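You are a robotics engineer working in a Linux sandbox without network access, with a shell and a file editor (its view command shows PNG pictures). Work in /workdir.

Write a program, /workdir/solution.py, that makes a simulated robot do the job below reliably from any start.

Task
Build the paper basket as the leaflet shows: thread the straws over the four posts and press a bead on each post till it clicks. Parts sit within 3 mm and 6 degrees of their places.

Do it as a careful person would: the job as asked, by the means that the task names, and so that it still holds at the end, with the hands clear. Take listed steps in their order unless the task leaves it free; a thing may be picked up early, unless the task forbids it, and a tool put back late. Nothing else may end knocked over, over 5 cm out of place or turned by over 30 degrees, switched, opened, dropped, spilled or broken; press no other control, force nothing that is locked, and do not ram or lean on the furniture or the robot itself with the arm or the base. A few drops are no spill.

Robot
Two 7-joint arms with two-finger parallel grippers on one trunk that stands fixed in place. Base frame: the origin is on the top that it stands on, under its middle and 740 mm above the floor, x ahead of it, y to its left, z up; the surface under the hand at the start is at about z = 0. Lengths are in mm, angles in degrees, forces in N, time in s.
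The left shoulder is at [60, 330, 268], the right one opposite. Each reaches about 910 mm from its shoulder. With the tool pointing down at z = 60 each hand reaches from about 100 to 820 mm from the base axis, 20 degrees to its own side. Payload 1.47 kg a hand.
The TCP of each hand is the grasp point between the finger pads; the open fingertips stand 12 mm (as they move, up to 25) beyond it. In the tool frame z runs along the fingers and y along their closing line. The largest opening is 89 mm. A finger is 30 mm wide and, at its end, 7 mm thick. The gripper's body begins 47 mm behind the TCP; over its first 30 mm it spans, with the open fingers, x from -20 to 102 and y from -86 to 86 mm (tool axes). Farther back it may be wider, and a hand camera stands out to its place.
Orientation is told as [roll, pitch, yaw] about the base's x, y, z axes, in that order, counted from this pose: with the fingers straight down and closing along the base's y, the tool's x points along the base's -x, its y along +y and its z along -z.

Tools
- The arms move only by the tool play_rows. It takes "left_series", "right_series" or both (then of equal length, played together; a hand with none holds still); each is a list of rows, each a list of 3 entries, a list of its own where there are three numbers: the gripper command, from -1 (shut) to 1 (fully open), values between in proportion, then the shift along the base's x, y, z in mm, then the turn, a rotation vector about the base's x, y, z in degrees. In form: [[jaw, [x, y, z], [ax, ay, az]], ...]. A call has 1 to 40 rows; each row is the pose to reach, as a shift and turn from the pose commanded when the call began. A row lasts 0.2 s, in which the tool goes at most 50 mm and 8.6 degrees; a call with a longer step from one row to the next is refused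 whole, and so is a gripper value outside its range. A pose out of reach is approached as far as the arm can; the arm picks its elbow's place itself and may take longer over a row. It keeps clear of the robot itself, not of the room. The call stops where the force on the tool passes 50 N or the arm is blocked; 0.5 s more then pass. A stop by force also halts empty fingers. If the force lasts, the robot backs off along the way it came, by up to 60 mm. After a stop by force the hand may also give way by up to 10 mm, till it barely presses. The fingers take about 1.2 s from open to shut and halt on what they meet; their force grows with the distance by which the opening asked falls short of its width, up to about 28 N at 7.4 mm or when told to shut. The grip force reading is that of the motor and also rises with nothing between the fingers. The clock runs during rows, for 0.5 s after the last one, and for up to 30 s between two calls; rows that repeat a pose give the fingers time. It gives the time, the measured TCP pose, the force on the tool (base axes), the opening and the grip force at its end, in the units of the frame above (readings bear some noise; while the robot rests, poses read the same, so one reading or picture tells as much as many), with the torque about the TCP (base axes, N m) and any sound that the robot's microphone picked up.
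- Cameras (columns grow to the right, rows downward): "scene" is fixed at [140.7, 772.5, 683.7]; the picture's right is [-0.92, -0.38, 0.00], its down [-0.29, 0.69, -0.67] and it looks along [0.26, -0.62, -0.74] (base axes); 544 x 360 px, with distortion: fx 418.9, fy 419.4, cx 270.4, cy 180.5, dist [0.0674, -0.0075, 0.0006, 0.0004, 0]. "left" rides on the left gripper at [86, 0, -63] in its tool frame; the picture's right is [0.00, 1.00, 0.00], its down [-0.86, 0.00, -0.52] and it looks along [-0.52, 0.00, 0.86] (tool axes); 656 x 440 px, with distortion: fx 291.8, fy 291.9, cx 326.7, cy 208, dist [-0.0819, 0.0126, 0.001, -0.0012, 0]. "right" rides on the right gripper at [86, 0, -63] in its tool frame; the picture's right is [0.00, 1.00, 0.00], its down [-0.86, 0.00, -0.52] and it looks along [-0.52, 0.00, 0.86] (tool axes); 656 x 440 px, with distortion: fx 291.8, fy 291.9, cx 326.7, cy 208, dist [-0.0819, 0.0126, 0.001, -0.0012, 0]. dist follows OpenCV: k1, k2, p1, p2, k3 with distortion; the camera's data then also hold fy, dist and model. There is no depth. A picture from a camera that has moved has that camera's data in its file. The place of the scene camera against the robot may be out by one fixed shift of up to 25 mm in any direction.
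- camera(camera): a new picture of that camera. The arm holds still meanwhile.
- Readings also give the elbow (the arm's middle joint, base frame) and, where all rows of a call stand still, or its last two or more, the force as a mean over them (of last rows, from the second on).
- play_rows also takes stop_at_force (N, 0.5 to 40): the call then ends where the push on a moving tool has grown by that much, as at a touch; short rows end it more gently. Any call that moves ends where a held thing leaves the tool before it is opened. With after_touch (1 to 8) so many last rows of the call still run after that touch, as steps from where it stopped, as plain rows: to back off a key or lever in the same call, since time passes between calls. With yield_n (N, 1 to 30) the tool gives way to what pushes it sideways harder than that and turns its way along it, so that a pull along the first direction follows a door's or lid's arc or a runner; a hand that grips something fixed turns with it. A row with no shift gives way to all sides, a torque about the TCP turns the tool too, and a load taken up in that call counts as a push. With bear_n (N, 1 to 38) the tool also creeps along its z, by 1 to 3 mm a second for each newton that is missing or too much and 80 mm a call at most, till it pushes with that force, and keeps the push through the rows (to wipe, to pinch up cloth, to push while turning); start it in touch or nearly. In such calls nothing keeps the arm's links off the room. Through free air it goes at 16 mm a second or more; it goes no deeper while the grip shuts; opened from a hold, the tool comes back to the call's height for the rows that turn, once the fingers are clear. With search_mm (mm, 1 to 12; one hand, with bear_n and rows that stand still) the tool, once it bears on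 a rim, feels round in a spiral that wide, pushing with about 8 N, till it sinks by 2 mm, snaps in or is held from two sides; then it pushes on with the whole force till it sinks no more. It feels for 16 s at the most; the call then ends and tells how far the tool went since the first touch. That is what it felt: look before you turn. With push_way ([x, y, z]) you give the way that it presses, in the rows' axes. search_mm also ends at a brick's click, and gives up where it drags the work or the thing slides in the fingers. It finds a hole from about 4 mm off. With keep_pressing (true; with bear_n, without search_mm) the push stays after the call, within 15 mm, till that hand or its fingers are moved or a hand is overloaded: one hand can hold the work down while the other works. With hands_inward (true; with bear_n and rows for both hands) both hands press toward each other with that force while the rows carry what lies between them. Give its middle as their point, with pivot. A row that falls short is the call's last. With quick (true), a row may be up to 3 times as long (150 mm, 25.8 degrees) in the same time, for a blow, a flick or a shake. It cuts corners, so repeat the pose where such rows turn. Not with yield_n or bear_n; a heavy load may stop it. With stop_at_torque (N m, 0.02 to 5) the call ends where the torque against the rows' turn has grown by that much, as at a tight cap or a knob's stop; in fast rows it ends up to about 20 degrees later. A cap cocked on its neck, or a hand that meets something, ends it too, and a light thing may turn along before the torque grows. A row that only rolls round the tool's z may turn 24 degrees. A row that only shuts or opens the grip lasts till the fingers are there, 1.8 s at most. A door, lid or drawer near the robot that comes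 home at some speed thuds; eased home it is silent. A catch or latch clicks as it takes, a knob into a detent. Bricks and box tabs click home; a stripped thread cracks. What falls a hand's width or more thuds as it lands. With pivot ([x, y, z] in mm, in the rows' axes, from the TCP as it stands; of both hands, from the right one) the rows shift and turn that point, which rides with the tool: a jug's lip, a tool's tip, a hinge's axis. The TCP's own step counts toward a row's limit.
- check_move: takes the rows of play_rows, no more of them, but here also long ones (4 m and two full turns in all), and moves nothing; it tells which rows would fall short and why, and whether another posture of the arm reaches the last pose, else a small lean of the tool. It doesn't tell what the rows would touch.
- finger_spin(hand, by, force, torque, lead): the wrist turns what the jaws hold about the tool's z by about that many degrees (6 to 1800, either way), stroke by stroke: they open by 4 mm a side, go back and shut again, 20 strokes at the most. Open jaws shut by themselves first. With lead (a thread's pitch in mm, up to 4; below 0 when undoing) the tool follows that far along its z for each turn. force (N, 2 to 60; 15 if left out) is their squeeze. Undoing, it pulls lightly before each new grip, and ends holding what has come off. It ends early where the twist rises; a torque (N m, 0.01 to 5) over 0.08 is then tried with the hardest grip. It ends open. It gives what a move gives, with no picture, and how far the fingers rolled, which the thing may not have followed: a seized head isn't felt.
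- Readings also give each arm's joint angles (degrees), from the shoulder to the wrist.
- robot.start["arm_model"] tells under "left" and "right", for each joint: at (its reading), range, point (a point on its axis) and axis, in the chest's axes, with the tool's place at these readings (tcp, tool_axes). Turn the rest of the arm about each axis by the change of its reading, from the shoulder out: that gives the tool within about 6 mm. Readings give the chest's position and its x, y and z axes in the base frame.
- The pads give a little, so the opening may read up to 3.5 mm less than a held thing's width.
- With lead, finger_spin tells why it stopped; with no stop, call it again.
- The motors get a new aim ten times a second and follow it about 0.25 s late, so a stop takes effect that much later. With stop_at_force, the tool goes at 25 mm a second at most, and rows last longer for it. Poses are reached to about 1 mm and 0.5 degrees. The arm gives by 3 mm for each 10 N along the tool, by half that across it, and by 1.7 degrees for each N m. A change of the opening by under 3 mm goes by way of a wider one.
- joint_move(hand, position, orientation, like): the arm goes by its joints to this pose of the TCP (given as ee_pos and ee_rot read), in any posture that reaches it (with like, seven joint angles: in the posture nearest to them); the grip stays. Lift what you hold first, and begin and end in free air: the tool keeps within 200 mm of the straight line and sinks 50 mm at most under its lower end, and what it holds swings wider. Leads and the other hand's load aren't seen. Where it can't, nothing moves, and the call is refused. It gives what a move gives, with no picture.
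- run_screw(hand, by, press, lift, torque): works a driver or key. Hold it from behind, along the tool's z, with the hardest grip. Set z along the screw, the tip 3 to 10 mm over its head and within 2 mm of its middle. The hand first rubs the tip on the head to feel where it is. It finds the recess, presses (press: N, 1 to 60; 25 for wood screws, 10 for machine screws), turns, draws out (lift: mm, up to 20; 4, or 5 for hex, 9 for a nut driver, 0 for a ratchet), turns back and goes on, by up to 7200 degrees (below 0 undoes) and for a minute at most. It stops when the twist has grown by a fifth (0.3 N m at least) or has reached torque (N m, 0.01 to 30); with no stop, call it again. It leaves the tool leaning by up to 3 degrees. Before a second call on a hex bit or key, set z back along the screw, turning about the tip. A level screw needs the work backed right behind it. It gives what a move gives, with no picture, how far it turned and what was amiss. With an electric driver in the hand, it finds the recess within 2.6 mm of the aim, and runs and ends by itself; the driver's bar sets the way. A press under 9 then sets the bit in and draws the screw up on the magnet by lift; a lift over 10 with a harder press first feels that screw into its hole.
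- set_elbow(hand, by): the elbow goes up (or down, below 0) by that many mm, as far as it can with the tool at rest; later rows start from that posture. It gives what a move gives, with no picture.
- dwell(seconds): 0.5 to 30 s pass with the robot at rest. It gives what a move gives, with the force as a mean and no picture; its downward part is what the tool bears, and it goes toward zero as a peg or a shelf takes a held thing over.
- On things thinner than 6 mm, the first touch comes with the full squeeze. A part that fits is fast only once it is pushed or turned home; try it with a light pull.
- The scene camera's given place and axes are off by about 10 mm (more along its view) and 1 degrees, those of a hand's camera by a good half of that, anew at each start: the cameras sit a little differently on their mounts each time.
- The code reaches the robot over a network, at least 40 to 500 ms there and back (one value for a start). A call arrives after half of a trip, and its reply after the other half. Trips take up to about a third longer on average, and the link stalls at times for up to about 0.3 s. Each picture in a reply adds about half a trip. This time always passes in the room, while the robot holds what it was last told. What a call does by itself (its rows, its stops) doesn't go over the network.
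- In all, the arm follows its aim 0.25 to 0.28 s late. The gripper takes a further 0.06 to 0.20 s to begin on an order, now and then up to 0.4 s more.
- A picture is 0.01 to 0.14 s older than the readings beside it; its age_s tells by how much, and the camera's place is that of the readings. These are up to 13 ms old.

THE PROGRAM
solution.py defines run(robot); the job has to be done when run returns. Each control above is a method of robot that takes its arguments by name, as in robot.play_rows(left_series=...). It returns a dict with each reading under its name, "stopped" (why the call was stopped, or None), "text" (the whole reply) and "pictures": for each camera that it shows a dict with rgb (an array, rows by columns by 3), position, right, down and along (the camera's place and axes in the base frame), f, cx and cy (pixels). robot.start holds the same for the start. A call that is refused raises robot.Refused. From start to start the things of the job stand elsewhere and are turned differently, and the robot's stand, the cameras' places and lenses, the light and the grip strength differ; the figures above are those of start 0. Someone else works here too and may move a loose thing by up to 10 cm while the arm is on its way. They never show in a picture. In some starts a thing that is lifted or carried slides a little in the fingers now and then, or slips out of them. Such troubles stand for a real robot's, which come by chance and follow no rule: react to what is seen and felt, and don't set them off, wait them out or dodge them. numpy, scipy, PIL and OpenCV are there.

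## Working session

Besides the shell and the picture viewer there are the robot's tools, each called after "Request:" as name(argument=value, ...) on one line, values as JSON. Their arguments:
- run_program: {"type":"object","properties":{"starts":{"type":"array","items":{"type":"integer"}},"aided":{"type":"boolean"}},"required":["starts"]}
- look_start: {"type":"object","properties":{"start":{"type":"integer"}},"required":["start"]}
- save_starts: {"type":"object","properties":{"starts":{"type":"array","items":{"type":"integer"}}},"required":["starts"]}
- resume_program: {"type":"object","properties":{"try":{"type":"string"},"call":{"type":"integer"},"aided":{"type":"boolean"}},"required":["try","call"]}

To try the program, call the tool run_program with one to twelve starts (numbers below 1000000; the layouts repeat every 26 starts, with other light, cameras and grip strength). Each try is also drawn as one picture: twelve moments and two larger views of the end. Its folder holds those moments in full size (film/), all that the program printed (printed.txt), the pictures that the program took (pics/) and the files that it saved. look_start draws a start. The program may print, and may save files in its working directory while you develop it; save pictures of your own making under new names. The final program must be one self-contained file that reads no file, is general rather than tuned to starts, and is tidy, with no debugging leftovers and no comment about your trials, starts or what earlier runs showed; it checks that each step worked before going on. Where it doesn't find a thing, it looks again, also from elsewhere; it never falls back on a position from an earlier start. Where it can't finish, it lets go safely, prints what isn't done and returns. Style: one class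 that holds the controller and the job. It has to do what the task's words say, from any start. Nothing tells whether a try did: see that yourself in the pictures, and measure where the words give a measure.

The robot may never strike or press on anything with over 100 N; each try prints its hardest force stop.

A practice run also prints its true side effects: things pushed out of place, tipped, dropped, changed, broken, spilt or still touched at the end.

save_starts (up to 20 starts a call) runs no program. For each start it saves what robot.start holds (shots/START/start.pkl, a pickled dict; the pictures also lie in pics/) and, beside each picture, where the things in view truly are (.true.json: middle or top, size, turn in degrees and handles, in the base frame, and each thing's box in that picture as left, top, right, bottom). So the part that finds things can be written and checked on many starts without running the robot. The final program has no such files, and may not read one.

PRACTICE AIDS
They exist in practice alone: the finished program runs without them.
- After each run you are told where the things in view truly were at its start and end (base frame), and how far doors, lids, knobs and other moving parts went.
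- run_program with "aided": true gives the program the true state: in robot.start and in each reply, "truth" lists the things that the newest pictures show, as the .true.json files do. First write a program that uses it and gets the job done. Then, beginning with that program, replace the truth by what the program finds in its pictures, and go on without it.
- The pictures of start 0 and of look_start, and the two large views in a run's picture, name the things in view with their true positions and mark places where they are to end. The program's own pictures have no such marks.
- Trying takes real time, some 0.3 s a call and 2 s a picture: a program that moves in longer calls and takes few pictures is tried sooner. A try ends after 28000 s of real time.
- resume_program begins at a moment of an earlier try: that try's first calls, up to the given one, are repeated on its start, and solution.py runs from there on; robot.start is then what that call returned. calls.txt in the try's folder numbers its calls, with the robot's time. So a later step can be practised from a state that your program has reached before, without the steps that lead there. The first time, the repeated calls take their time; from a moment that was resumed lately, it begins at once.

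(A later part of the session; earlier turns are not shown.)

```bash
cd /workdir; cat dev/tail.py; cat dev/mk.sh; ls runs dev; sed -n 70,400p runs/010_start0/printed.txt | cut -c1-220
```

```text
# ---- development only
import pickle as _pk, traceback as _tb
np.set_printoptions(suppress=True,linewidth=200)
class _Rec:
    def __init__(s,r): s.r=r; s.start=r.start; s.Refused=r.Refused; s.log=[('start',{},s.strip(r.start))]
    @staticmethod
    def strip(rep):
        rep=dict(rep); rep['pictures']={c:{k:v for k,v in p.items() if k!='rgb'} for c,p in rep.get('pictures',{}).items()}; return rep
    def __getattr__(s,n):
        def f(**kw):
            rep=getattr(s.r,n)(**kw); s.log.append((n,kw,s.strip(rep))); 
            if n=='play_rows' and 'left_series' in kw or n not in('play_rows','camera','check_move'):
                extra=[l[:130] for l in rep['text'].split('\n') if not l.startswith(('left_','right_','chest','clock','left joints','right joints'))]
                print('      .%d t%.0f'%(len(s.log)-1,rep['clock']),rep['left_ee_pos'],rep['left_ee_rot'],'F',rep['left_wrist_force'],'op',rep['left_opening'],{k:v for k,v in kw.items() if 'series' not in k} or '',extra or '')
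            elif n=='camera': print('      .%d pic %d'%(len(s.log)-1,sum(e[0]=='camera' for e in s.log)))
            elif n=='check_move' and 'short' in rep['text']: print('      .%d'%(len(s.log)-1),rep['text'][:150])
            return rep
        return f
_run=run
def run(robot):
    rec=_Rec(robot)
    try: _run(rec)
    except Exception: print(_tb.format_exc())
    finally: _pk.dump(rec.log,open('log.pkl','wb'))
cat /workdir/main.py /workdir/dev/tail.py $@ > /workdir/solution.py
dev:
a.png
b.png
ba0.py
cal_left.npy
cal_right.npy
cases.py
col.py
geo.py
lib0.py
mk.sh
mont.py
sheet.py
sheet0.png
sheet1.png
sheet2.png
tail.py

runs:
002_start1
004_start0
005_start0
006_start0
007_start0
008_start0
009_start0
010_start0
      .51 t93 [326.5, 280.0, 44.6] [0.1, -0.5, 173.0] F [-0.5, 1.0, -1.0] op 26.2  
      .52 t94 [326.4, 281.3, 115.8] [0.1, -0.4, 173.0] F [-0.2, 0.2, 0.2] op 26.2  
straw 3
      .54 t98 [319.0, 411.8, 118.8] [-0.3, 0.2, 91.2] F [0.7, -0.1, -0.2] op 26.2  
      .55 pic 13
  seen black [316.7 414. ] 90.8 grip [ 317.   411.    27.  -269.1    0.     0. ] 0 26.0 26.9
      .56 t100 [317.2, 412.9, 49.1] [-0.1, 0.2, 91.2] F [0.3, -0.1, -0.2] op 26.2  
      .57 t101 [317.2, 412.9, 28.1] [-0.3, 0.2, 91.2] F [-0.1, -0.7, 0.0] op 26.2 {'stop_at_force': 5} 
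      .58 t103 [317.1, 412.9, 28.1] [-0.3, 0.2, 91.2] F [-0.1, -0.1, 0.2] op 13.1  
      .59 t107 [317.6, 193.5, 114.7] [-0.1, 0.0, 172.5] F [-0.6, -0.7, 0.0] op 13.1  
      .60 pic 14
  in hand [-1.17  0.   22.59  0.    0.  ] [-0.74 -0.12 22.39  0.33  0.46] 58 84
  base [322.33 230.13 -97.67] 153 154
      .61 t108 [315.5, 179.2, 106.1] [-0.1, -0.1, 173.0] F [-0.1, -0.8, -0.5] op 13.1  
      .62 t111 [317.1, 180.3, 91.5] [-0.1, -0.1, 173.0] F [-0.8, -0.1, -0.4] op 13.1 {'stop_at_force': 3} 
      .63 t114 [316.4, 180.6, 47.0] [-0.1, -0.1, 173.0] F [-1.0, 0.4, 1.0] op 13.1 {'stop_at_force': 5} ["stopped in row 13 (left hand): the force on the tool changed by as much as was asked; the commanded pose now lies 
  seated [-0.1  0.2  0.1  0.2  0.2 -0.1]
      .64 t116 [316.4, 180.6, 46.9] [-0.1, -0.1, 173.0] F [-0.6, -0.1, -0.5] op 26.2  
      .65 t117 [316.4, 180.4, 120.2] [-0.1, 0.0, 173.0] F [-0.5, 0.0, 0.9] op 26.2  
straw 4
      .67 t121 [410.2, 78.1, 116.7] [0.1, -0.1, 89.2] F [0.3, 0.4, 0.2] op 26.2  
      .68 pic 15
  seen purple [410.8  80. ] 89.4 grip [ 411.    78.5   27.  -270.7    0.     0. ] 0 26.0 13.7
      .69 t122 [411.8, 80.2, 46.4] [0.1, -0.1, 89.3] F [0.1, -1.3, -0.4] op 26.2  
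      .70 t124 [412.2, 80.0, 25.6] [0.1, -0.1, 89.3] F [0.6, 0.0, 0.2] op 26.2 {'stop_at_force': 5} 
      .71 t125 [412.3, 80.0, 25.6] [0.1, -0.1, 89.3] F [0.0, -0.4, -0.4] op 13.0  
      .72 t128 [356.5, 225.8, 118.3] [0.0, -0.2, 82.5] F [-0.5, 0.5, 0.4] op 13.0  
      .73 pic 16
  in hand [ 0.05  0.   20.1   0.    0.  ] [ 1.83 -0.04 18.82  0.68  0.41] 61 84
  base [324.2  230.15 -97.48] 163 168
      .74 t130 [373.8, 225.4, 104.3] [0.0, -0.9, 82.9] F [-0.2, -0.3, -0.8] op 13.0  
      .75 t132 [373.6, 225.0, 87.0] [0.0, -0.9, 82.9] F [0.1, 0.5, 0.7] op 13.0 {'stop_at_force': 3} 
      .76 t135 [374.3, 225.4, 56.2] [0.0, -0.9, 82.9] F [-0.1, 0.2, 1.5] op 13.0 {'stop_at_force': 5} ["stopped in row 10 (left hand): the force on the tool changed by as much as was asked; the commanded pose now lies on
  seated [ 0.4  0.2  1.9 -0.  -0.2  0. ]
      .77 t136 [373.5, 225.1, 56.2] [0.0, -0.9, 82.9] F [-0.2, -0.3, 0.7] op 26.2  
      .78 t137 [374.0, 222.5, 117.6] [0.0, -0.9, 82.9] F [1.0, 0.8, 0.1] op 26.2  
straw 5
      .80 t143 [212.5, 487.8, 116.7] [0.1, 0.2, -119.7] F [0.2, 0.5, -0.3] op 26.2  
      .81 pic 17
  seen purple [187.9 442. ] 60.0 grip [ 211.6  486.5   27.  -119.9    0.     0. ] -45 26.0 142.8
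      .82 t144 [210.3, 481.9, 46.9] [0.0, 0.1, -119.9] F [0.7, 1.2, 0.3] op 26.2  
      .83 t146 [209.6, 481.7, 27.1] [0.1, 0.2, -119.8] F [-0.3, 0.0, -0.8] op 26.2 {'stop_at_force': 5} 
      .84 t148 [209.5, 481.6, 27.0] [0.1, 0.2, -119.9] F [-0.5, 0.5, 0.5] op 13.0  
  lay down at [219. 489.] -120
      .86 t150 [241.7, 529.6, 48.8] [0.1, 0.2, -119.9] F [0.1, 0.6, -0.7] op 13.0  
      .87 t152 [240.5, 528.9, 27.0] [0.1, 0.2, -119.9] F [0.5, 0.1, 0.8] op 13.0 {'stop_at_force': 3} ["stopped in row 6 (left hand): the force on the tool changed by as much as was asked; the commanded pose now lies on 
      .88 t154 [240.5, 528.9, 26.9] [0.1, 0.2, -119.8] F [0.9, 0.1, -0.5] op 26.6  
      .89 t155 [241.7, 528.4, 117.7] [0.1, 0.2, -119.8] F [-0.1, 0.4, -0.2] op 26.6  
      .90 pic 18
      .92 t158 [217.9, 487.9, 115.3] [-0.2, -0.1, -120.3] F [-0.3, 0.3, 0.3] op 26.6  
      .93 pic 19
  seen purple [218.8 490.3] 59.6 grip [ 217.6  489.8   27.  -120.4    0.     0. ] 0 26.0 54.2
      .94 t159 [219.7, 488.8, 50.8] [0.0, -0.3, -120.3] F [-0.1, 0.0, 0.5] op 26.6  
      .95 t161 [218.1, 489.9, 27.9] [0.0, -0.2, -120.3] F [0.3, 0.2, -0.5] op 26.6 {'stop_at_force': 5} 
      .96 t163 [218.2, 489.9, 28.0] [0.0, -0.2, -120.3] F [-0.5, 0.8, -0.1] op 13.1  
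      .97 t166 [289.9, 236.0, 117.3] [0.1, -0.2, -97.4] F [0.0, 0.9, -0.3] op 13.1  
      .98 pic 20
  in hand [ 0.67  0.   22.5   0.    0.  ] [ 3.22 -0.07 21.03  0.26  0.56] 81 84
  base [324.03 229.33 -97.72] 126 127
      .99 t167 [274.6, 234.5, 106.9] [-0.1, -0.7, -97.4] F [1.1, -0.1, 0.3] op 13.1  
      .100 t170 [274.0, 233.7, 91.1] [-0.1, -0.7, -97.4] F [-0.2, 0.4, 0.7] op 13.1 {'stop_at_force': 3} 
      .101 t172 [274.3, 234.2, 58.1] [0.0, -0.7, -97.3] F [-1.3, 0.5, 0.2] op 13.1 {'stop_at_force': 5} ["stopped in row 10 (left hand): the force on the tool changed by as much as was asked; the commanded pose now lies 
  seated [ 0.1  1.3  1.6 -0.1 -0.4  0. ]
      .102 t174 [274.3, 234.2, 58.0] [0.0, -0.7, -97.3] F [0.8, 0.3, -0.1] op 26.2  
      .103 t175 [275.7, 236.2, 120.0] [0.0, -0.7, -97.3] F [-0.2, -0.6, -0.5] op 26.2  
straw 6
      .105 t181 [250.1, 40.3, 117.2] [0.1, 0.1, 88.6] F [-0.3, -0.6, -0.5] op 26.2  
      .106 pic 21
  seen black [252.9  41.2] 88.1 grip [ 251.8   42.    27.  -271.4    0.     0. ] 0 26.0 50.7
      .107 t183 [252.3, 41.2, 47.6] [0.3, 0.3, 88.2] F [0.3, -0.4, 0.0] op 26.2  
      .108 t184 [252.9, 39.8, 27.5] [0.2, 0.4, 88.3] F [0.2, -0.4, -0.5] op 26.2 {'stop_at_force': 5} 
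      .109 t186 [252.7, 39.8, 27.4] [0.2, 0.4, 88.2] F [0.6, 0.3, -0.8] op 13.1  
      .110 t190 [328.0, 263.8, 119.5] [-0.1, 0.2, 172.4] F [-0.9, -0.5, 0.5] op 12.9  
      .111 pic 22
  in hand [-1.53 -0.   21.89  0.    0.  ] [-0.83 -0.13 22.23 -1.02  0.48] 65 84
  base [324.24 229.45 -97.81] 124 125
      .112 t191 [330.8, 277.1, 108.5] [-0.1, 1.3, 172.7] F [0.0, 0.7, 0.6] op 12.9  
      .113 t194 [331.3, 279.0, 89.3] [-0.1, 1.3, 172.6] F [-0.7, -0.2, 0.0] op 12.9 {'stop_at_force': 3} 
      .114 t196 [331.1, 278.5, 68.7] [-0.1, 1.2, 172.6] F [-0.8, -0.2, 0.7] op 12.9 {'stop_at_force': 5} ["stopped in row 7 (left hand): the force on the tool changed by as much as was asked; the commanded pose now lies 
  seated [-0.3 -0.3 -0.  -0.1  0.2 -0.1]
      .115 t198 [331.1, 278.5, 68.7] [-0.1, 1.2, 172.6] F [-0.8, 0.0, -0.5] op 26.3  
      .116 t199 [330.1, 278.3, 118.2] [-0.1, 1.2, 172.6] F [0.0, 0.6, -1.0] op 26.3  
straw 7
      .118 t201 [168.5, 133.6, 118.1] [0.0, 0.1, 113.4] F [-0.6, -1.0, -0.4] op 26.3  
      .119 pic 23
  seen black [159.3 156.2] 113.1 grip [ 171.4  131.9   27.  -246.7    0.     0. ] -25 26.0 13.9
      .120 t203 [168.3, 132.5, 47.9] [0.1, 0.0, 113.6] F [0.0, -0.4, -0.1] op 26.3  
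      .121 t205 [170.4, 133.1, 26.5] [0.1, 0.1, 113.5] F [-0.3, 0.1, 0.8] op 26.3 {'stop_at_force': 5} 
      .122 t207 [170.3, 133.2, 26.5] [0.1, 0.1, 113.5] F [-0.2, -1.0, 0.2] op 13.3  
  lay down at [173. 135.] -247
      .124 t209 [183.8, 111.9, 44.1] [0.1, 0.1, 113.5] F [-0.2, 1.0, 0.0] op 13.0  
      .125 t211 [185.0, 112.9, 26.1] [0.1, 0.1, 113.5] F [-0.4, 0.3, -0.1] op 13.0 {'stop_at_force': 3} ["stopped in row 6 (left hand): the force on the tool changed by as much as was asked; the commanded pose now lies o
      .126 t213 [185.0, 112.9, 26.1] [0.1, 0.1, 113.5] F [1.0, -0.4, -0.4] op 26.2  
      .127 t214 [182.2, 111.5, 118.5] [0.1, 0.1, 113.5] F [0.3, 0.2, 0.7] op 26.2  
      .128 pic 24
      .130 t216 [174.3, 133.1, 119.0] [0.1, 0.2, 113.0] F [-0.5, 0.7, -0.2] op 26.2  
      .131 pic 25
  seen black [174.9 135.2] 113.0 grip [ 175.2  135.4   27.  -247.1    0.     0. ] 0 26.0 13.8
      .132 t218 [172.8, 134.7, 48.4] [0.1, -0.1, 113.0] F [0.3, 0.1, 0.5] op 26.2  
      .133 t220 [175.6, 136.4, 26.0] [0.1, 0.0, 113.0] F [-0.3, 0.8, -0.2] op 26.2 {'stop_at_force': 5} 
      .134 t221 [175.7, 136.3, 26.1] [0.1, 0.1, 113.0] F [0.8, -0.2, -1.6] op 12.8  
      .135 t225 [321.3, 193.5, 120.1] [0.0, 0.1, 172.0] F [0.7, -0.3, -0.9] op 12.8  
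      .136 pic 26
  in hand [ 0.68  0.   20.6   0.    0.  ] [ 2.84 -0.01 18.79  0.54  0.63] 69 84
  base [326.22 228.57 -98.12] 132 133
      .137 t226 [318.0, 179.4, 105.7] [-0.1, -0.6, 172.0] F [1.0, -0.1, 0.3] op 12.8  
      .138 t228 [316.8, 180.0, 88.0] [-0.1, -0.6, 172.1] F [0.1, -0.1, -0.3] op 12.8 {'stop_at_force': 3} 
      .139 t231 [316.7, 180.7, 67.3] [-0.1, -0.5, 172.1] F [0.0, -0.2, -0.1] op 12.8 {'stop_at_force': 5} ["stopped in row 7 (left hand): the force on the tool changed by as much as was asked; the commanded pose now lies
  seated [ 0.2  1.3  2.  -0.4  0.  -0.1]
      .140 t232 [316.7, 180.6, 67.3] [-0.1, -0.5, 172.1] F [-1.0, -0.7, 0.6] op 25.9  
      .141 t233 [314.2, 181.4, 117.2] [-0.1, -0.5, 172.1] F [0.5, -0.1, -0.6] op 25.9  
straw 8
      .143 t237 [368.4, 60.7, 117.9] [0.1, 0.0, 90.7] F [0.4, -0.1, -0.7] op 25.9  
      .144 pic 27
  seen teal [368.2  67. ] 89.9 grip [ 368.1   63.5   27.  -269.3    0.     0. ] 0 26.0 2.0
      .145 t239 [370.6, 63.6, 45.0] [0.2, -0.1, 90.3] F [0.2, 0.0, 0.5] op 25.9  
      .146 t240 [368.4, 66.1, 27.0] [0.2, -0.2, 90.3] F [0.1, 0.3, -0.1] op 25.9 {'stop_at_force': 5} 
      .147 t242 [368.6, 66.1, 27.0] [0.2, -0.2, 90.3] F [-0.9, -0.7, 0.4] op 13.5  
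      .148 t245 [357.4, 224.5, 120.1] [0.2, -0.2, 82.3] F [-0.2, -0.1, 0.1] op 13.5  
      .149 pic 28
  in hand [-0.83  0.   21.5   0.    0.  ] [ 0.86 -0.13 21.15 -0.13  0.45] 61 84
  base [325.47 230.   -98.35] 114 116
      .150 t246 [373.7, 224.8, 107.5] [0.2, -0.1, 82.2] F [0.8, 0.1, 0.2] op 12.9  
      .151 t249 [375.7, 223.7, 90.1] [0.2, -0.2, 82.2] F [-0.4, 1.6, 1.6] op 12.9 {'stop_at_force': 3} 
      .152 t250 [376.4, 223.3, 79.1] [0.2, -0.2, 82.3] F [0.2, 0.4, 0.2] op 12.9 {'stop_at_force': 5} ["stopped in row 4 (left hand): the force on the tool changed by as much as was asked; the commanded pose now lies on 
  seated [ 1.5 -0.4  0.4  0.2 -0.3  0.2]
      .153 t252 [376.3, 223.5, 78.8] [0.1, 0.1, 82.2] F [-0.1, 0.2, 0.1] op 26.0  
      .154 t253 [375.2, 222.9, 116.4] [0.0, 0.1, 82.3] F [0.0, 0.4, 0.1] op 26.0  
straw 9
      .156 t255 [391.6, 411.6, 118.2] [-0.2, 0.2, 90.8] F [0.7, -0.2, 0.7] op 26.0  
      .157 pic 29
  seen teal [390.5 416. ] 90.7 grip [ 391.5  409.    27.  -269.     0.     0. ] 0 26.0 20.9
      .158 t257 [390.5, 417.5, 46.4] [-0.1, 0.2, 90.8] F [0.2, -0.2, 0.0] op 26.0  
      .159 t258 [390.2, 416.4, 29.3] [-0.2, 0.2, 90.8] F [-0.3, 0.1, -0.1] op 26.0 {'stop_at_force': 5} 
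      .160 t260 [390.5, 416.5, 29.3] [-0.2, 0.2, 90.8] F [0.6, -0.3, -0.6] op 13.0  
      .161 t263 [286.3, 237.7, 114.9] [-0.2, 0.5, 81.6] F [0.3, -0.1, 0.2] op 13.0  
      .162 pic 30
  in hand [ 0.41  0.   23.8   0.    0.  ] [ 2.52 -0.12 22.65 -0.33  0.6 ] 75 84
  base [325.81 228.6  -98.31] 76 78
      .163 t264 [276.2, 238.6, 107.6] [-0.2, 0.4, 82.1] F [0.0, -1.4, 0.6] op 13.0  
      .164 t267 [276.9, 237.9, 92.0] [-0.2, 0.4, 82.1] F [0.1, -0.3, 0.1] op 13.0 {'stop_at_force': 3} 
      .165 t269 [277.1, 237.9, 81.1] [-0.2, 0.3, 82.2] F [-0.7, 0.4, 1.3] op 13.0 {'stop_at_force': 5} ["stopped in row 4 (left hand): the force on the tool changed by as much as was asked; the commanded pose now lies on
  seated [ 0.5 -0.6  1.  -0.1 -0.  -0.2]
      .166 t270 [277.1, 237.9, 81.1] [-0.2, 0.3, 82.2] F [0.9, 0.2, 0.9] op 25.9  
      .167 t271 [277.5, 238.7, 116.5] [-0.2, 0.7, 82.2] F [0.2, -0.4, -0.5] op 25.9  
bead 0
      .169 t275 [222.0, 142.1, 118.4] [0.0, 0.1, 175.9] F [-0.2, 0.6, 0.1] op 30.1  
      .170 pic 31
  seen bead [221.  137.8] 0.0 grip [ 220.5  142.8   27.  -184.4    0.     0. ] 0 30.0 1.1
      .171 t278 [220.5, 137.2, 49.2] [-0.1, 0.0, 175.8] F [0.1, 0.2, 1.4] op 30.1  
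      .172 t279 [220.4, 138.1, 26.3] [0.0, 0.1, 175.8] F [-0.3, -0.5, -0.6] op 30.1 {'stop_at_force': 5} 
      .173 t281 [220.4, 138.1, 26.1] [0.0, 0.1, 175.8] F [0.0, 0.7, 0.2] op 18.3  
      .174 t283 [367.2, 170.7, 114.6] [0.0, 0.5, 171.8] F [0.4, 0.4, 0.0] op 18.3  
      .175 pic 32
  base [327.01 229.38 -98.37] 53 60
      .176 t285 [367.9, 170.8, 103.3] [0.0, 0.5, 171.9] F [-0.1, 0.8, 0.0] op 18.3  
      .177 t288 [369.0, 173.0, 89.9] [0.1, 0.5, 171.9] F [-0.2, -0.5, -0.1] op 18.3 {'stop_at_force': 3} ['heard: snap', "stopped in row 13 (left hand): the force on the tool changed by as much as was asked; the commande
  pressed 3 [0.4 0.3 0.8 0.3 0.5 0.1]
      .178 t289 [368.6, 172.5, 89.6] [0.0, 0.6, 171.9] F [-0.4, -0.4, 0.4] op 18.3 {'stop_at_force': 8} ["stopped in row 4 (left hand): the force on the tool changed by as much as was asked; the commanded pose now lies o
  pressed 8 [-0.  -0.2  0.5  0.3  0.6  0. ]
      .179 t291 [369.3, 172.4, 88.2] [0.1, 0.5, 171.9] F [-3.8, 1.1, 13.5] op 18.3 {'stop_at_force': 15} 
  pressed 15 [ 0.7 -0.3 -0.9  0.3  0.5  0.1]
      .180 t293 [370.4, 171.8, 87.7] [0.0, 0.5, 171.9] F [-8.2, 1.3, 24.4] op 17.6 {'stop_at_force': 25} 
  pressed 25 [ 1.8 -0.9 -1.4  0.3  0.5  0. ]
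      .181 t295 [370.3, 171.8, 88.0] [-0.1, 0.5, 171.9] F [-0.4, -0.3, 0.5] op 30.3  ['heard: pop']
      .182 t296 [369.6, 172.0, 112.1] [0.2, 0.4, 171.9] F [-0.5, 0.8, 1.0] op 30.3  
      .183 pic 33
bead 1
      .185 t301 [211.5, 206.2, 110.8] [-0.1, 49.9, -124.2] F [-0.1, -0.4, 0.8] op 30.3  
      .186 pic 34
  seen bead [220.8 298.4] 0.0 grip [ 212.1  204.6   29.6 -123.9   50.     0. ] 0 30.0 8.3
      .187 left hand would fall short: row 4, 5, 6, 7, 8, 9, 10, 11, 12, 13 (row 4: joint 4 at its end (1 is at the shoulder); short by 8.0 mm and 11.0 degrees; 
      .189 t304 [215.9, 286.5, 112.2] [0.1, 34.7, -101.1] F [-0.6, 0.7, -0.4] op 24.4  
      .190 pic 35
  seen bead [220.4 295.7] 0.0 grip [ 218.1  284.4   31.1 -101.1   35.     0. ] 0 25.0 4.9
      .191 t307 [214.5, 280.9, 43.8] [0.1, 34.9, -101.2] F [0.2, 0.1, -0.4] op 24.4  
      .192 t309 [215.8, 282.0, 29.3] [0.1, 34.8, -101.2] F [-0.6, 0.1, 1.6] op 24.4 {'stop_at_force': 5} ["stopped in row 4 (left hand): the force on the tool changed by as much as was asked; the commanded pose now lies 
      .193 t310 [216.7, 282.1, 118.0] [0.2, 34.7, -101.2] F [-0.3, -0.4, 0.7] op 24.4  
      .195 t312 [211.2, 202.5, 120.0] [0.3, 49.9, -124.4] F [0.6, 0.6, -0.6] op 29.5  
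      .196 pic 36
  seen bead [220.7 298.6] 0.0 grip [ 211.6  201.5   29.6 -124.8   50.     0. ] 0 30.0 11.7
      .197 left hand would fall short: row 4, 5, 6, 7, 8, 9, 10, 11, 12 (row 4: joint 4 at its end (1 is at the shoulder); short by 13.0 mm and 17.0 degrees; ano
      .199 t315 [218.3, 285.1, 116.2] [-0.4, 34.9, -101.2] F [-0.1, 0.7, 0.1] op 24.3  
      .200 pic 37
  seen bead [220.1 295.8] 0.0 grip [ 218.   284.5   31.1 -101.1   35.     0. ] 0 25.0 5.0
      .201 t316 [219.4, 280.9, 52.3] [-0.5, 35.2, -101.3] F [0.1, 0.5, -0.5] op 24.3  
      .202 t318 [217.8, 280.3, 30.3] [-0.4, 35.0, -101.3] F [-0.2, 0.7, 0.8] op 24.3 {'stop_at_force': 5} ["stopped in row 5 (left hand): the force on the tool changed by as much as was asked; the commanded pose now lies
      .203 t320 [217.2, 278.6, 120.6] [0.0, 35.0, -101.0] F [1.5, 0.0, 0.0] op 24.3  
      .205 t322 [211.4, 202.2, 119.3] [0.4, 49.9, -124.3] F [0.5, 0.4, 0.3] op 29.6  
      .206 pic 38
  seen bead [220.8 298.6] 0.0 grip [ 211.1  202.    29.6 -124.7   50.     0. ] 0 30.0 11.5
      .207 left hand would fall short: row 4, 5, 6, 7, 8, 9, 10, 11, 12 (row 4: the arm would meet the robot's body; short by 13.0 mm and 17.0 degrees; another p
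      .209 t325 [217.3, 283.6, 118.5] [0.3, 34.8, -101.0] F [0.6, -0.1, -0.2] op 25.0  
      .210 pic 39
  seen bead [220.3 295.9] 0.0 grip [ 218.   284.5   31.1 -101.1   35.     0. ] 0 25.0 5.0
      .211 t326 [218.5, 281.1, 52.0] [0.2, 35.0, -101.1] F [-0.2, 0.1, 0.0] op 25.0  
      .212 t328 [217.6, 282.8, 31.0] [0.3, 34.8, -101.0] F [0.0, 1.2, -0.5] op 25.0 {'stop_at_force': 5} 
      .213 t330 [217.6, 282.7, 31.2] [0.3, 34.9, -101.0] F [-0.4, 0.5, 1.2] op 17.0  
  lay down at [219. 171.] -101
      .215 t333 [215.3, 157.8, 47.8] [0.3, 35.0, -100.9] F [-0.3, 0.3, -0.1] op 17.0  
      .216 t335 [216.2, 157.1, 31.1] [0.4, 35.0, -100.9] F [0.9, -1.2, 1.5] op 17.0 {'stop_at_force': 3} ["stopped in row 6 (left hand): the force on the tool changed by as much as was asked; the commanded pose now lies 
      .217 t336 [216.1, 157.2, 31.0] [0.4, 35.0, -100.9] F [0.0, 0.1, 0.4] op 24.4  
      .218 t337 [217.6, 153.3, 117.3] [0.4, 34.9, -100.9] F [-0.6, 0.1, 0.5] op 24.4  
      .219 pic 40
      .221 t341 [218.2, 172.8, 118.2] [-0.1, -0.1, -120.1] F [-0.5, 0.2, -0.2] op 29.5  
      .222 pic 41
  seen bead [218.1 170.5] 0.0 grip [ 218.   171.1   27.  -120.2    0.     0. ] 0 30.0 4.8
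      .223 t343 [217.7, 172.8, 47.3] [-0.2, 0.0, -120.0] F [0.3, 0.2, 0.1] op 29.5  
      .224 t344 [217.0, 171.0, 27.5] [-0.1, 0.0, -120.0] F [1.2, 0.4, 0.6] op 29.5 {'stop_at_force': 5} 
      .225 t346 [216.7, 171.5, 27.5] [-0.1, 0.0, -120.0] F [-0.7, -0.5, -0.5] op 16.7  
      .226 t349 [379.7, 273.1, 117.2] [0.1, -0.2, -98.5] F [-0.2, 0.1, -0.1] op 16.7  
      .227 pic 42
  base [328.34 230.34 -97.32] 41 54
      .228 t350 [381.6, 273.9, 106.2] [-0.1, -0.2, -97.3] F [-1.2, 0.8, 0.6] op 16.7  
      .229 t354 [383.9, 275.0, 90.9] [-0.1, -0.3, -97.3] F [-0.7, 0.7, 0.2] op 16.7 {'stop_at_force': 3} ['heard: snap', "stopped in row 14 (left hand): the force on the tool changed by as much as was asked; the commande
  pressed 3 [-0.4  1.3  0.4  0.  -0.3 -0.1]
      .230 t355 [384.1, 275.0, 90.9] [0.0, -0.2, -97.3] F [-1.3, 0.4, 0.3] op 16.7 {'stop_at_force': 8} ["stopped in row 4 (left hand): the force on the tool changed by as much as was asked; the commanded pose now lies o
  pressed 8 [-0.2  1.3  0.4  0.  -0.2  0. ]
      .231 t357 [384.7, 274.9, 90.1] [0.0, -0.2, -97.3] F [-4.5, 2.2, 12.8] op 16.7 {'stop_at_force': 15} 
  pressed 15 [ 0.4  1.2 -0.4  0.  -0.2  0. ]
      .232 t359 [385.7, 274.7, 81.7] [0.1, -0.2, -97.3] F [-5.1, 1.6, 13.9] op 16.5 {'stop_at_force': 25} 
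  pressed 25 [ 1.4  1.  -8.8  0.  -0.2  0.1]
      .233 t361 [385.5, 274.8, 81.7] [0.0, -0.2, -97.3] F [0.3, 0.3, -0.2] op 29.4  
      .234 t362 [383.8, 274.1, 112.7] [0.0, -0.2, -97.4] F [0.2, -0.5, 0.1] op 29.4  
      .235 pic 43
bead 2
      .237 t365 [212.5, 202.0, 115.9] [0.1, 50.3, -124.3] F [-0.4, 0.0, -0.7] op 29.4  
      .238 pic 44
  seen bead [168.5 282. ] 0.0 grip [ 212.3  202.4   29.6 -124.4   50.     0. ] 0 30.0 11.6
      .240 t368 [163.2, 263.0, 115.4] [0.1, 50.1, -98.8] F [-0.3, -0.6, 0.1] op 29.4  
      .241 pic 45
  seen bead [168.6 279.7] 0.0 grip [165.5 263.1  29.6 -98.9  50.    0. ] 0 30.0 18.4
      .242 t370 [165.1, 259.8, 45.4] [0.0, 50.2, -98.8] F [0.0, 0.6, -0.1] op 29.4  
      .243 t371 [164.3, 261.0, 27.5] [0.0, 50.1, -98.9] F [0.1, 0.2, -0.2] op 29.4 {'stop_at_force': 5} ["stopped in row 4 (left hand): the force on the tool changed by as much as was asked; the commanded pose now lies o
      .244 t373 [163.3, 260.9, 117.1] [0.1, 50.0, -98.9] F [-0.7, 0.4, -0.4] op 29.4  
      .246 t374 [166.0, 260.5, 117.2] [0.0, 50.1, -99.7] F [0.8, 0.7, -0.1] op 29.4  
      .247 pic 46
  seen bead [168.4 279.8] 0.0 grip [165.3 260.8  29.6 -99.9  50.    0. ] 0 30.0 18.3
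      .248 t376 [164.1, 260.9, 50.3] [-0.1, 50.3, -99.7] F [-0.5, -0.3, 0.2] op 29.4  
      .249 t378 [164.8, 260.3, 30.3] [-0.1, 50.1, -99.7] F [0.4, -0.2, 0.2] op 29.4 {'stop_at_force': 5} 
      .250 t379 [164.7, 260.3, 30.3] [-0.1, 50.1, -99.7] F [0.3, 0.0, 0.2] op 0.1  
      .251 t381 [164.7, 260.2, 30.2] [0.0, 50.1, -99.7] F [0.0, -0.6, -0.3] op 29.9  
      .252 t382 [164.3, 261.6, 119.6] [0.0, 50.0, -99.7] F [0.7, 0.2, 0.4] op 29.9  
      .254 t384 [164.3, 261.6, 119.6] [-0.1, 50.1, -99.7] F [0.3, 0.0, -0.7] op 29.9  
      .255 pic 47
  seen bead [168.9 284.3] 0.0 grip [165.1 261.   29.6 -99.8  50.    0. ] 0 30.0 18.3
      .256 t385 [166.3, 265.8, 52.0] [-0.2, 50.2, -99.7] F [-1.0, 0.0, 0.5] op 29.9  
      .257 t387 [166.2, 265.9, 29.8] [-0.1, 50.1, -99.7] F [0.6, 0.5, -0.1] op 29.9 {'stop_at_force': 5} 
      .258 t389 [166.1, 266.0, 29.8] [-0.1, 50.1, -99.7] F [0.3, 0.2, -0.1] op 0.3  
      .259 t390 [166.1, 266.0, 29.8] [0.0, 50.1, -99.7] F [-0.6, 0.5, 0.2] op 29.8  
      .260 t392 [167.2, 267.1, 119.0] [0.0, 49.9, -99.7] F [0.5, -0.2, -0.6] op 29.8  
      .262 t393 [167.7, 266.6, 118.5] [-0.1, 50.1, -97.7] F [0.5, -1.1, 0.8] op 29.8  
      .263 pic 48
  seen bead [170.2 298.8] 0.0 grip [166.4 265.4  29.6 -97.7  50.    0. ] 0 30.0 18.3
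      .265 t396 [175.7, 281.3, 117.5] [-0.2, 50.1, -75.8] F [0.5, 0.4, 0.2] op 29.8  
      .266 pic 49
  seen bead [170.3 296.9] 0.0 grip [174.9 280.3  29.6 -75.8  50.    0. ] 0 30.0 10.9
      .267 t397 [175.6, 279.9, 47.7] [-0.1, 50.2, -75.7] F [-0.1, 0.1, 0.0] op 29.8  
      .268 t399 [175.0, 278.6, 28.8] [-0.2, 50.1, -75.8] F [-0.8, 0.6, -0.7] op 29.8 {'stop_at_force': 5} 
      .269 t401 [175.1, 278.6, 28.8] [-0.2, 50.1, -75.8] F [0.3, 0.3, 0.9] op 0.0  
      .270 t402 [175.1, 278.5, 28.8] [-0.2, 50.1, -75.8] F [0.6, 0.4, -0.8] op 29.8  
      .271 t404 [173.4, 279.3, 116.7] [-0.1, 49.9, -75.8] F [-0.3, 0.2, 0.4] op 29.8  
      .273 t405 [173.5, 279.3, 117.4] [-0.2, 50.1, -76.9] F [0.1, -0.2, 0.5] op 29.8  
      .274 pic 50
  seen bead [169.  304.5] 0.0 grip [174.7 278.3  29.6 -76.7  50.    0. ] 0 30.0 11.0
      .275 t407 [173.3, 284.0, 50.3] [-0.2, 50.2, -76.9] F [0.0, -0.6, -0.5] op 29.8  
      .276 t409 [173.9, 285.3, 29.6] [-0.2, 50.1, -76.8] F [0.1, 0.6, -0.1] op 29.8 {'stop_at_force': 5} 
      .277 t410 [174.0, 285.2, 29.7] [-0.2, 50.1, -76.8] F [-0.3, -0.6, -0.4] op 0.0  
      .278 t412 [174.0, 285.2, 29.7] [-0.2, 50.1, -76.8] F [0.5, 0.2, 0.4] op 30.4  
      .279 t413 [171.6, 286.7, 114.9] [-0.1, 50.0, -76.8] F [0.1, -0.1, -0.7] op 30.4  
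      .281 t415 [173.8, 285.7, 116.5] [-0.1, 50.0, -73.3] F [-0.5, -0.3, -0.3] op 30.4  
      .282 pic 51
  seen bead [166.2 316.8] 0.0 grip [174.5 286.2  29.6 -73.2  50.    0. ] 0 30.0 8.5
      .283 left hand would fall short: row 2 (row 2: the arm would meet the robot's body; short by 4.0 mm and 1.0 degrees; another posture of the arm reaches the
      .284 left hand would fall short: row 3, 4 (row 3: the arm would meet the robot's body; short by 73.0 mm and 0.0 degrees; another posture of the arm reaches
      .285 left hand would fall short: row 4, 5, 6, 7, 8, 9, 10, 11, 12, 13, 14, 15, 16, 17, 18 (row 4: the arm would meet the robot's body; short by 3.0 mm and 
      .286 left hand would fall short: row 4, 5, 6, 7, 8, 9, 10, 11, 12, 13, 14, 15, 16, 17 (row 4: the arm would meet the robot's body; short by 3.0 mm and 15.0
      .287 left hand would fall short: row 3, 4 (row 3: the arm would meet the robot's body; short by 26.0 mm and 3.0 degrees; another posture of the arm reaches
      .288 left hand would fall short: row 4, 5 (row 4: the arm would meet the robot's body; short by 72.0 mm and 0.0 degrees; another posture of the arm reaches
      .289 left hand would fall short: row 4, 5, 6, 7, 8, 9, 10, 11, 12, 13, 14, 15, 16, 17, 18, 19 (row 4: the arm would meet the robot's body; short by 2.0 mm 
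      .291 t419 [177.8, 307.4, 119.2] [-0.4, 35.0, -37.0] F [0.7, 0.3, -1.0] op 30.4  
      .292 pic 52
  seen bead [166.9 317.1] 0.0 grip [177.6 308.2  31.1 -37.1  35.    0. ] 0 30.0 12.5
      .293 t421 [179.8, 307.9, 51.6] [-0.4, 35.1, -37.0] F [-0.1, -0.1, 0.2] op 30.4  
      .294 t422 [178.8, 307.6, 31.8] [-0.4, 35.0, -37.1] F [-0.7, 0.3, 0.9] op 30.4 {'stop_at_force': 5} 
      .295 t424 [179.0, 307.3, 32.2] [-0.4, 35.0, -37.1] F [1.1, -1.1, 1.8] op 0.1  
      .296 t426 [178.9, 307.3, 31.1] [-0.4, 35.0, -37.1] F [-1.3, -0.7, 1.1] op 30.0  
      .297 t427 [178.7, 308.7, 116.5] [-0.4, 34.9, -37.1] F [0.1, -0.3, -0.4] op 30.0  
      .298 left hand would fall short: row 4, 5 (row 4: the arm would meet the robot's body; short by 22.0 mm and 3.0 degrees; another posture of the arm reaches
      .299 left hand would fall short: row 5, 6 (row 5: the arm would meet the robot's body; short by 71.0 mm and 0.0 degrees; another posture of the arm reaches
      .300 left hand would fall short: row 5, 6, 7, 8, 9, 10, 11, 12, 13, 14, 15, 16, 17, 18, 19, 20 (row 5: the arm would meet the robot's body; short by 1.0 mm
      .301 left hand would fall short: row 5, 6, 7, 8, 9, 10, 11, 12, 13, 14, 15, 16, 17, 18, 19 (row 5: the arm would meet the robot's body; short by 1.0 mm and
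      .302 left hand would fall short: row 4, 5 (row 4: the arm would meet the robot's body; short by 73.0 mm and 0.0 degrees; another posture of the arm reaches
      .303 left hand would fall short: row 3, 4 (row 3: the arm would meet the robot's body; short by 57.0 mm and 0.0 degrees; another posture of the arm reaches
      .304 left hand would fall short: row 5, 6, 7, 8, 9, 10, 11, 12, 13, 14, 15, 16, 17, 18, 19, 20 (row 5: the arm would meet the robot's body; short by 1.0 mm
      .306 t430 [178.9, 308.5, 117.7] [-0.4, 35.0, -37.1] F [0.7, -0.1, 0.2] op 30.0  
      .307 pic 53
  seen bead [158.7 322.5] 0.0 grip [178.4 308.5  31.1 -36.9  35.    0. ] 0 30.0 12.3
      .308 left hand would fall short: row 4, 5 (row 4: the arm would meet the robot's body; short by 82.0 mm and 0.0 degrees; no clear posture reaches the last 
      .309 left hand would fall short: row 5, 6, 7, 8, 9, 10, 11, 12, 13, 14, 15, 16, 17, 18, 19, 20 (row 5: the arm would meet the robot's body; short by 1.0 mm
      .310 left hand would fall short: row 5, 6 (row 5: the arm would meet the robot's body; short by 88.0 mm and 0.0 degrees; no clear posture reaches the last 
      .311 left hand would fall short: row 5, 6, 7, 8, 9, 10, 11, 12, 13, 14, 15, 16, 17, 18, 19 (row 5: the arm would meet the robot's body; short by 2.0 mm and
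      .312 left hand would fall short: row 5, 6, 7, 8, 9, 10, 11, 12, 13, 14, 15, 16, 17, 18, 19, 20, 21 (row 5: the arm would meet the robot's body; short by 1.
      .313 left hand would fall short: row 4, 5 (row 4: the arm would meet the robot's body; short by 83.0 mm and 0.0 degrees; no clear posture reaches the last 
      .314 left hand would fall short: row 3, 4 (row 3: the arm would meet the robot's body; short by 77.0 mm and 0.0 degrees; no clear posture reaches the last 
      .315 left hand would fall short: row 2, 3 (row 2: the arm would meet the robot's body; short by 23.0 mm and 1.0 degrees; no clear posture reaches the last 
      .316 left hand would fall short: row 5, 6, 7, 8, 9, 10, 11, 12, 13, 14, 15, 16, 17, 18, 19, 20 (row 5: the arm would meet the robot's body; short by 1.0 mm
      .317 left hand would fall short: row 5, 6, 7, 8, 9, 10, 11, 12, 13, 14, 15, 16, 17, 18, 19, 20, 21, 22 (row 5: the arm would meet the robot's body; short b
      .318 left hand would fall short: row 5, 6, 7, 8, 9, 10, 11, 12, 13, 14, 15, 16, 17, 18, 19, 20, 21 (row 5: the arm would meet the robot's body; short by 1.
      .319 left hand would fall short: row 5, 6, 7, 8, 9, 10, 11, 12, 13, 14, 15, 16, 17, 18, 19, 20, 21, 22 (row 5: the arm would meet the robot's body; short b
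      .320 left hand would fall short: row 3, 4 (row 3: the arm would meet the robot's body; short by 28.0 mm and 4.0 degrees; another posture of the arm reaches
      .321 left hand would fall short: row 3, 4 (row 3: the arm would meet the robot's body; short by 28.0 mm and 4.0 degrees; another posture of the arm reaches
      .322 left hand would fall short: row 3, 4 (row 3: the arm would meet the robot's body; short by 68.0 mm and 0.0 degrees; another posture of the arm reaches
      .323 left hand would fall short: row 3, 4 (row 3: the arm would meet the robot's body; short by 68.0 mm and 0.0 degrees; another posture of the arm reaches
Not done: a bead part lies out of reach
```

```bash
cd /workdir; sed -n 328,506p main.py
```

```text
        mask = (self.map if labels is None else labels) == LABEL[kind]
        cells = np.column_stack([self.cells[mask], np.full(mask.sum(), PLATE_TOP / 2)])
        mask[mask] = box_distance(cells, self.plate_box()) > 2
        mask = cv2.morphologyEx(mask.astype(np.uint8), cv2.MORPH_OPEN, np.ones((3, 3), np.uint8))
        count, groups, stats, _ = cv2.connectedComponentsWithStats(
            cv2.morphologyEx(mask, cv2.MORPH_CLOSE, np.ones((7, 7), np.uint8)))
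        found = []
        for group in range(1, count):
            area = stats[group, cv2.CC_STAT_AREA]
            if area < 150:
                continue
            cells = self.cells[groups == group]
            if kind != "bead":
                found += straws_in(cells)
            elif 190 < area < 520 and stats[group, 2:4].max() < 31:
                found.append((cells.mean(axis=0), 0.0))
        return found

    def find_edges(self, view, edge, window):
        """For each point of an outline: whether an edge is near, its pixel and the outline's normal."""
        pixels = self.project(view, edge.points)
        along = self.project(view, edge.points + 0.1 * edge.tangents) - pixels
        along /= np.linalg.norm(along, axis=1, keepdims=True) + 1e-12
        out = along[:, ::-1] * [-1, 1]
        out *= np.sign(np.sum((self.project(view, edge.points + 0.1 * edge.normals) - pixels) * out, axis=1))[:, None]
        offsets = np.arange(-window - 1, window + 1.01, 0.5)
        line = pixels[:, None] + offsets[:, None] * out[:, None]
        profile = sum(sample(view.image, line + d * along[:, None]) for d in (-0.7, 0, 0.7)) / 3
        drop = profile[:, :-2] - profile[:, 2:]
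        signed = np.einsum("nsc,nc->ns", drop, edge.steps)
        strength = np.where(edge.steps.any(axis=1)[:, None], signed, np.linalg.norm(drop, axis=2))
        strength = cv2.GaussianBlur(strength.astype(np.float32), (5, 1), 1.0)
        peak = strength[:, 1:-1].argmax(axis=1) + 1
        before, top, after = (strength[np.arange(len(peak)), peak + d] for d in (-1, 0, 1))
        offset = offsets[peak + 1] + 0.25 * (before - after) / np.minimum(before - 2 * top + after, -1e-6)
        floor = np.where(edge.steps.any(axis=1), 0.035, 0.02)
        good = (top > floor) & (top >= before) & (top >= after) & self.in_picture(view, pixels)
        return good, pixels + offset[:, None] * out, out

    def fit(self, views, guess, outline_of, place, windows, prior, mount=False):
        """Fit the numbers that place an outline in the views.

        outline_of(view, numbers) gives the visible outline in the thing's own axes, place(view, numbers)
        these axes and their origin, and prior(numbers) further residuals.  With mount, the last six
        numbers are the camera mount's error.  Gives the numbers and how many points fit, of how many.
        """
        numbers, kept = np.array(guess, float), self.mount_error
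        for window in windows:
            matches, total = [], 0
            if mount:
                self.mount_error = numbers[-6:]
            for view in views:
                own = outline_of(view, numbers)
                origin, axes = place(view, numbers)
                total += len(own.points)
                if len(own.points):
                    edge = outline((origin + own.points @ axes.T, own.tangents @ axes.T, own.normals @ axes.T, own.steps))
                    good, pixels, out = self.find_edges(view, edge, window)
                    matches.append((view, own.points[good], pixels[good], out[good]))
            self.mount_error = kept
            if sum(len(match[1]) for match in matches) < 8:
                return numbers, 0, max(total, 1)

            def misses(n):
                parts = []
                for view, points, pixels, out in matches:
                    origin, axes = place(view, n)
                    shown = self.project(view, origin + points @ axes.T, n[-6:] if mount else None)
                    parts.append(np.sum((shown - pixels) * out, axis=1))
                return np.concatenate(parts)

            scale = max(0.35, window / 8)
            numbers = least_squares(lambda n: np.concatenate([misses(n), scale * prior(n)]), numbers,
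                                    loss="cauchy", f_scale=scale, max_nfev=12, xtol=1e-5, ftol=1e-4).x
        self.last_fit = (matches, misses(numbers))
        return numbers, int(np.sum(np.abs(misses(numbers)) < 0.8)), total

    # ------------------------------------------------------------------ the basket

    @staticmethod
    def straw_place(index):
        """Middle and yaw of the straw with this number, in the base's axes."""
        layer, side = divmod(index, 2)
        yaw = 90.0 * (layer % 2)
        return POST_OFFSET * heading(yaw + 90) * (1 - 2 * side) + UP * (PLATE_TOP + (layer + 0.5) * LAYER_HEIGHT), yaw

    @staticmethod
    def post_place(index):
        return POST_OFFSET * np.sqrt(2) * heading(45 + 90 * index)

    def on_base(self, point, base=None):
        x, y, yaw = self.base if base is None else base[:3]
        return np.array([x, y, 0]) + turn(yaw) @ point

    def plate_box(self):
        return self.on_base(UP * PLATE_TOP / 2), turn(self.base[2]), np.array([PLATE_HALF, PLATE_HALF, PLATE_TOP / 2])

    def post_boxes(self):
        half = np.array([POST_RADIUS, POST_RADIUS, POST_TOP / 2])
        return [(self.on_base(self.post_place(i) + UP * half[2]), np.eye(3), half) for i in range(4)]

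    def placed_boxes(self, base=None):
        base = self.base if base is None else base
        return [(self.on_base(middle, base), turn(base[2] + yaw), half) for middle, yaw, half in self.placed]

    def held_box(self, pose):
        axes = tool_axes(pose)
        return pose[:3] + axes @ self.held.middle, axes @ self.held.axes, self.held.half + 1

    def base_outline(self, view, base):
        """The plate's upper edges and the flanks of the posts, as far as the view shows them."""
        origin, axes = self.on_base(np.zeros(3), base), turn(base[2])
        eye = self.camera_pose(view)[0]
        pieces = []
        for i in range(4):
            out, along = heading(90 * i), heading(90 * i + 90)
            points = out * PLATE_HALF + UP * PLATE_TOP + np.linspace(-62, 62, 32)[:, None] * along
            pieces.append((points, along, out, (-1, 0, 1)))
            side = np.cross(UP, self.post_place(i) - (eye - origin) @ axes)
            side /= np.linalg.norm(side)
            heights = np.concatenate([np.arange(12, 52, 4), np.arange(52, 69.1, 1.25)])[:, None] * UP
            pieces += [(self.post_place(i) + heights + s * POST_RADIUS * side, UP, s * side, (1, 0, -1)) for s in (-1, 1)]
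        edge = outline(*pieces)
        points = origin + edge.points @ axes.T
        boxes = view.hand[2:] + self.placed_boxes(base) + ([self.held_box(view.pose)] if self.held else [])
        shown = self.in_picture(view, self.project(view, points)) & ~hidden(points, eye, boxes)
        return outline(tuple(a[shown] for a in vars(edge).values()))

    def place_base(self, view, base):
        return self.on_base(np.zeros(3), base), turn(base[2])

    def spot_base(self, view):
        """The base's rough pose, from the plate's colour."""
        seen = self.from_above(view)
        score = ((seen == PLATE) - 1.5 * (seen == TABLE)).astype(np.float32)[::2, ::2]
        offsets = (np.stack(np.indices((101, 101)), axis=-1) - 50) * 2.0
        middle = -90.0 if self.base is None else self.base[2]
        best = (-np.inf, None)
        for yaw in np.arange(middle - 45, middle + 45, 3):
            reach = np.abs(offsets @ turn(yaw)[:2, :2]).max(axis=-1)
            match = cv2.filter2D(score, -1, (reach < PLATE_HALF).astype(np.float32), borderType=cv2.BORDER_CONSTANT)
            if match.max() > best[0]:
                i, j = np.unravel_index(match.argmax(), match.shape)
                best = (match.max(), np.array([*self.cells[2 * i, 2 * j], yaw]))
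        return best[1] if best[0] > 500 else None

    def locate_base(self, view):
        """Measure the base in the view, looking for it anew if it is not where it was."""
        for windows in ((4, 2.5), (12, 6, 3, 2.5)):
            guess = self.base if len(windows) == 2 else self.spot_base(view)
            if guess is not None:
                base, good, total = self.fit([view], guess, self.base_outline, self.place_base, windows,
                                             lambda b: (b - guess) / 50)
                print("  base", base.round(2), good, total)
                if good > max(30, 0.55 * total):
                    self.base = base
                    return True
        return False

    def calibrate(self):
        """Find the base and, from views all round it, the error of the camera's mount."""
        self.base = None
        for point in ((340, 260), (300, 420), (300, 100)):
            self.travel(hand_pose((*point, 230), -90))
            views = [self.look()]
            self.base = self.spot_base(views[0])
            if self.base is not None:
                break
        else:
            return False
        radius, bearing = polar(self.base)
        middle = COLUMN + max(radius, 240) * heading(bearing)[:2]
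        for z, yaw, lean in ((125, -80, 0), (190, -180, 15), (125, -280, 0)):
            self.travel(hand_pose((*middle, z), bearing + yaw, lean))
            views.append(self.look())
        guess = np.concatenate([self.base, np.zeros(6)])
        numbers, good, total = self.fit(views, guess, self.base_outline, self.place_base, (26, 16, 8, 4, 2.5),
                                        lambda n: (n - guess) / [50, 50, 50, 8, 8, 8, 1, 1, 1], mount=True)
        print("calibration", numbers.round(2), good, total)
```

View /workdir/runs/010_start0/film.png

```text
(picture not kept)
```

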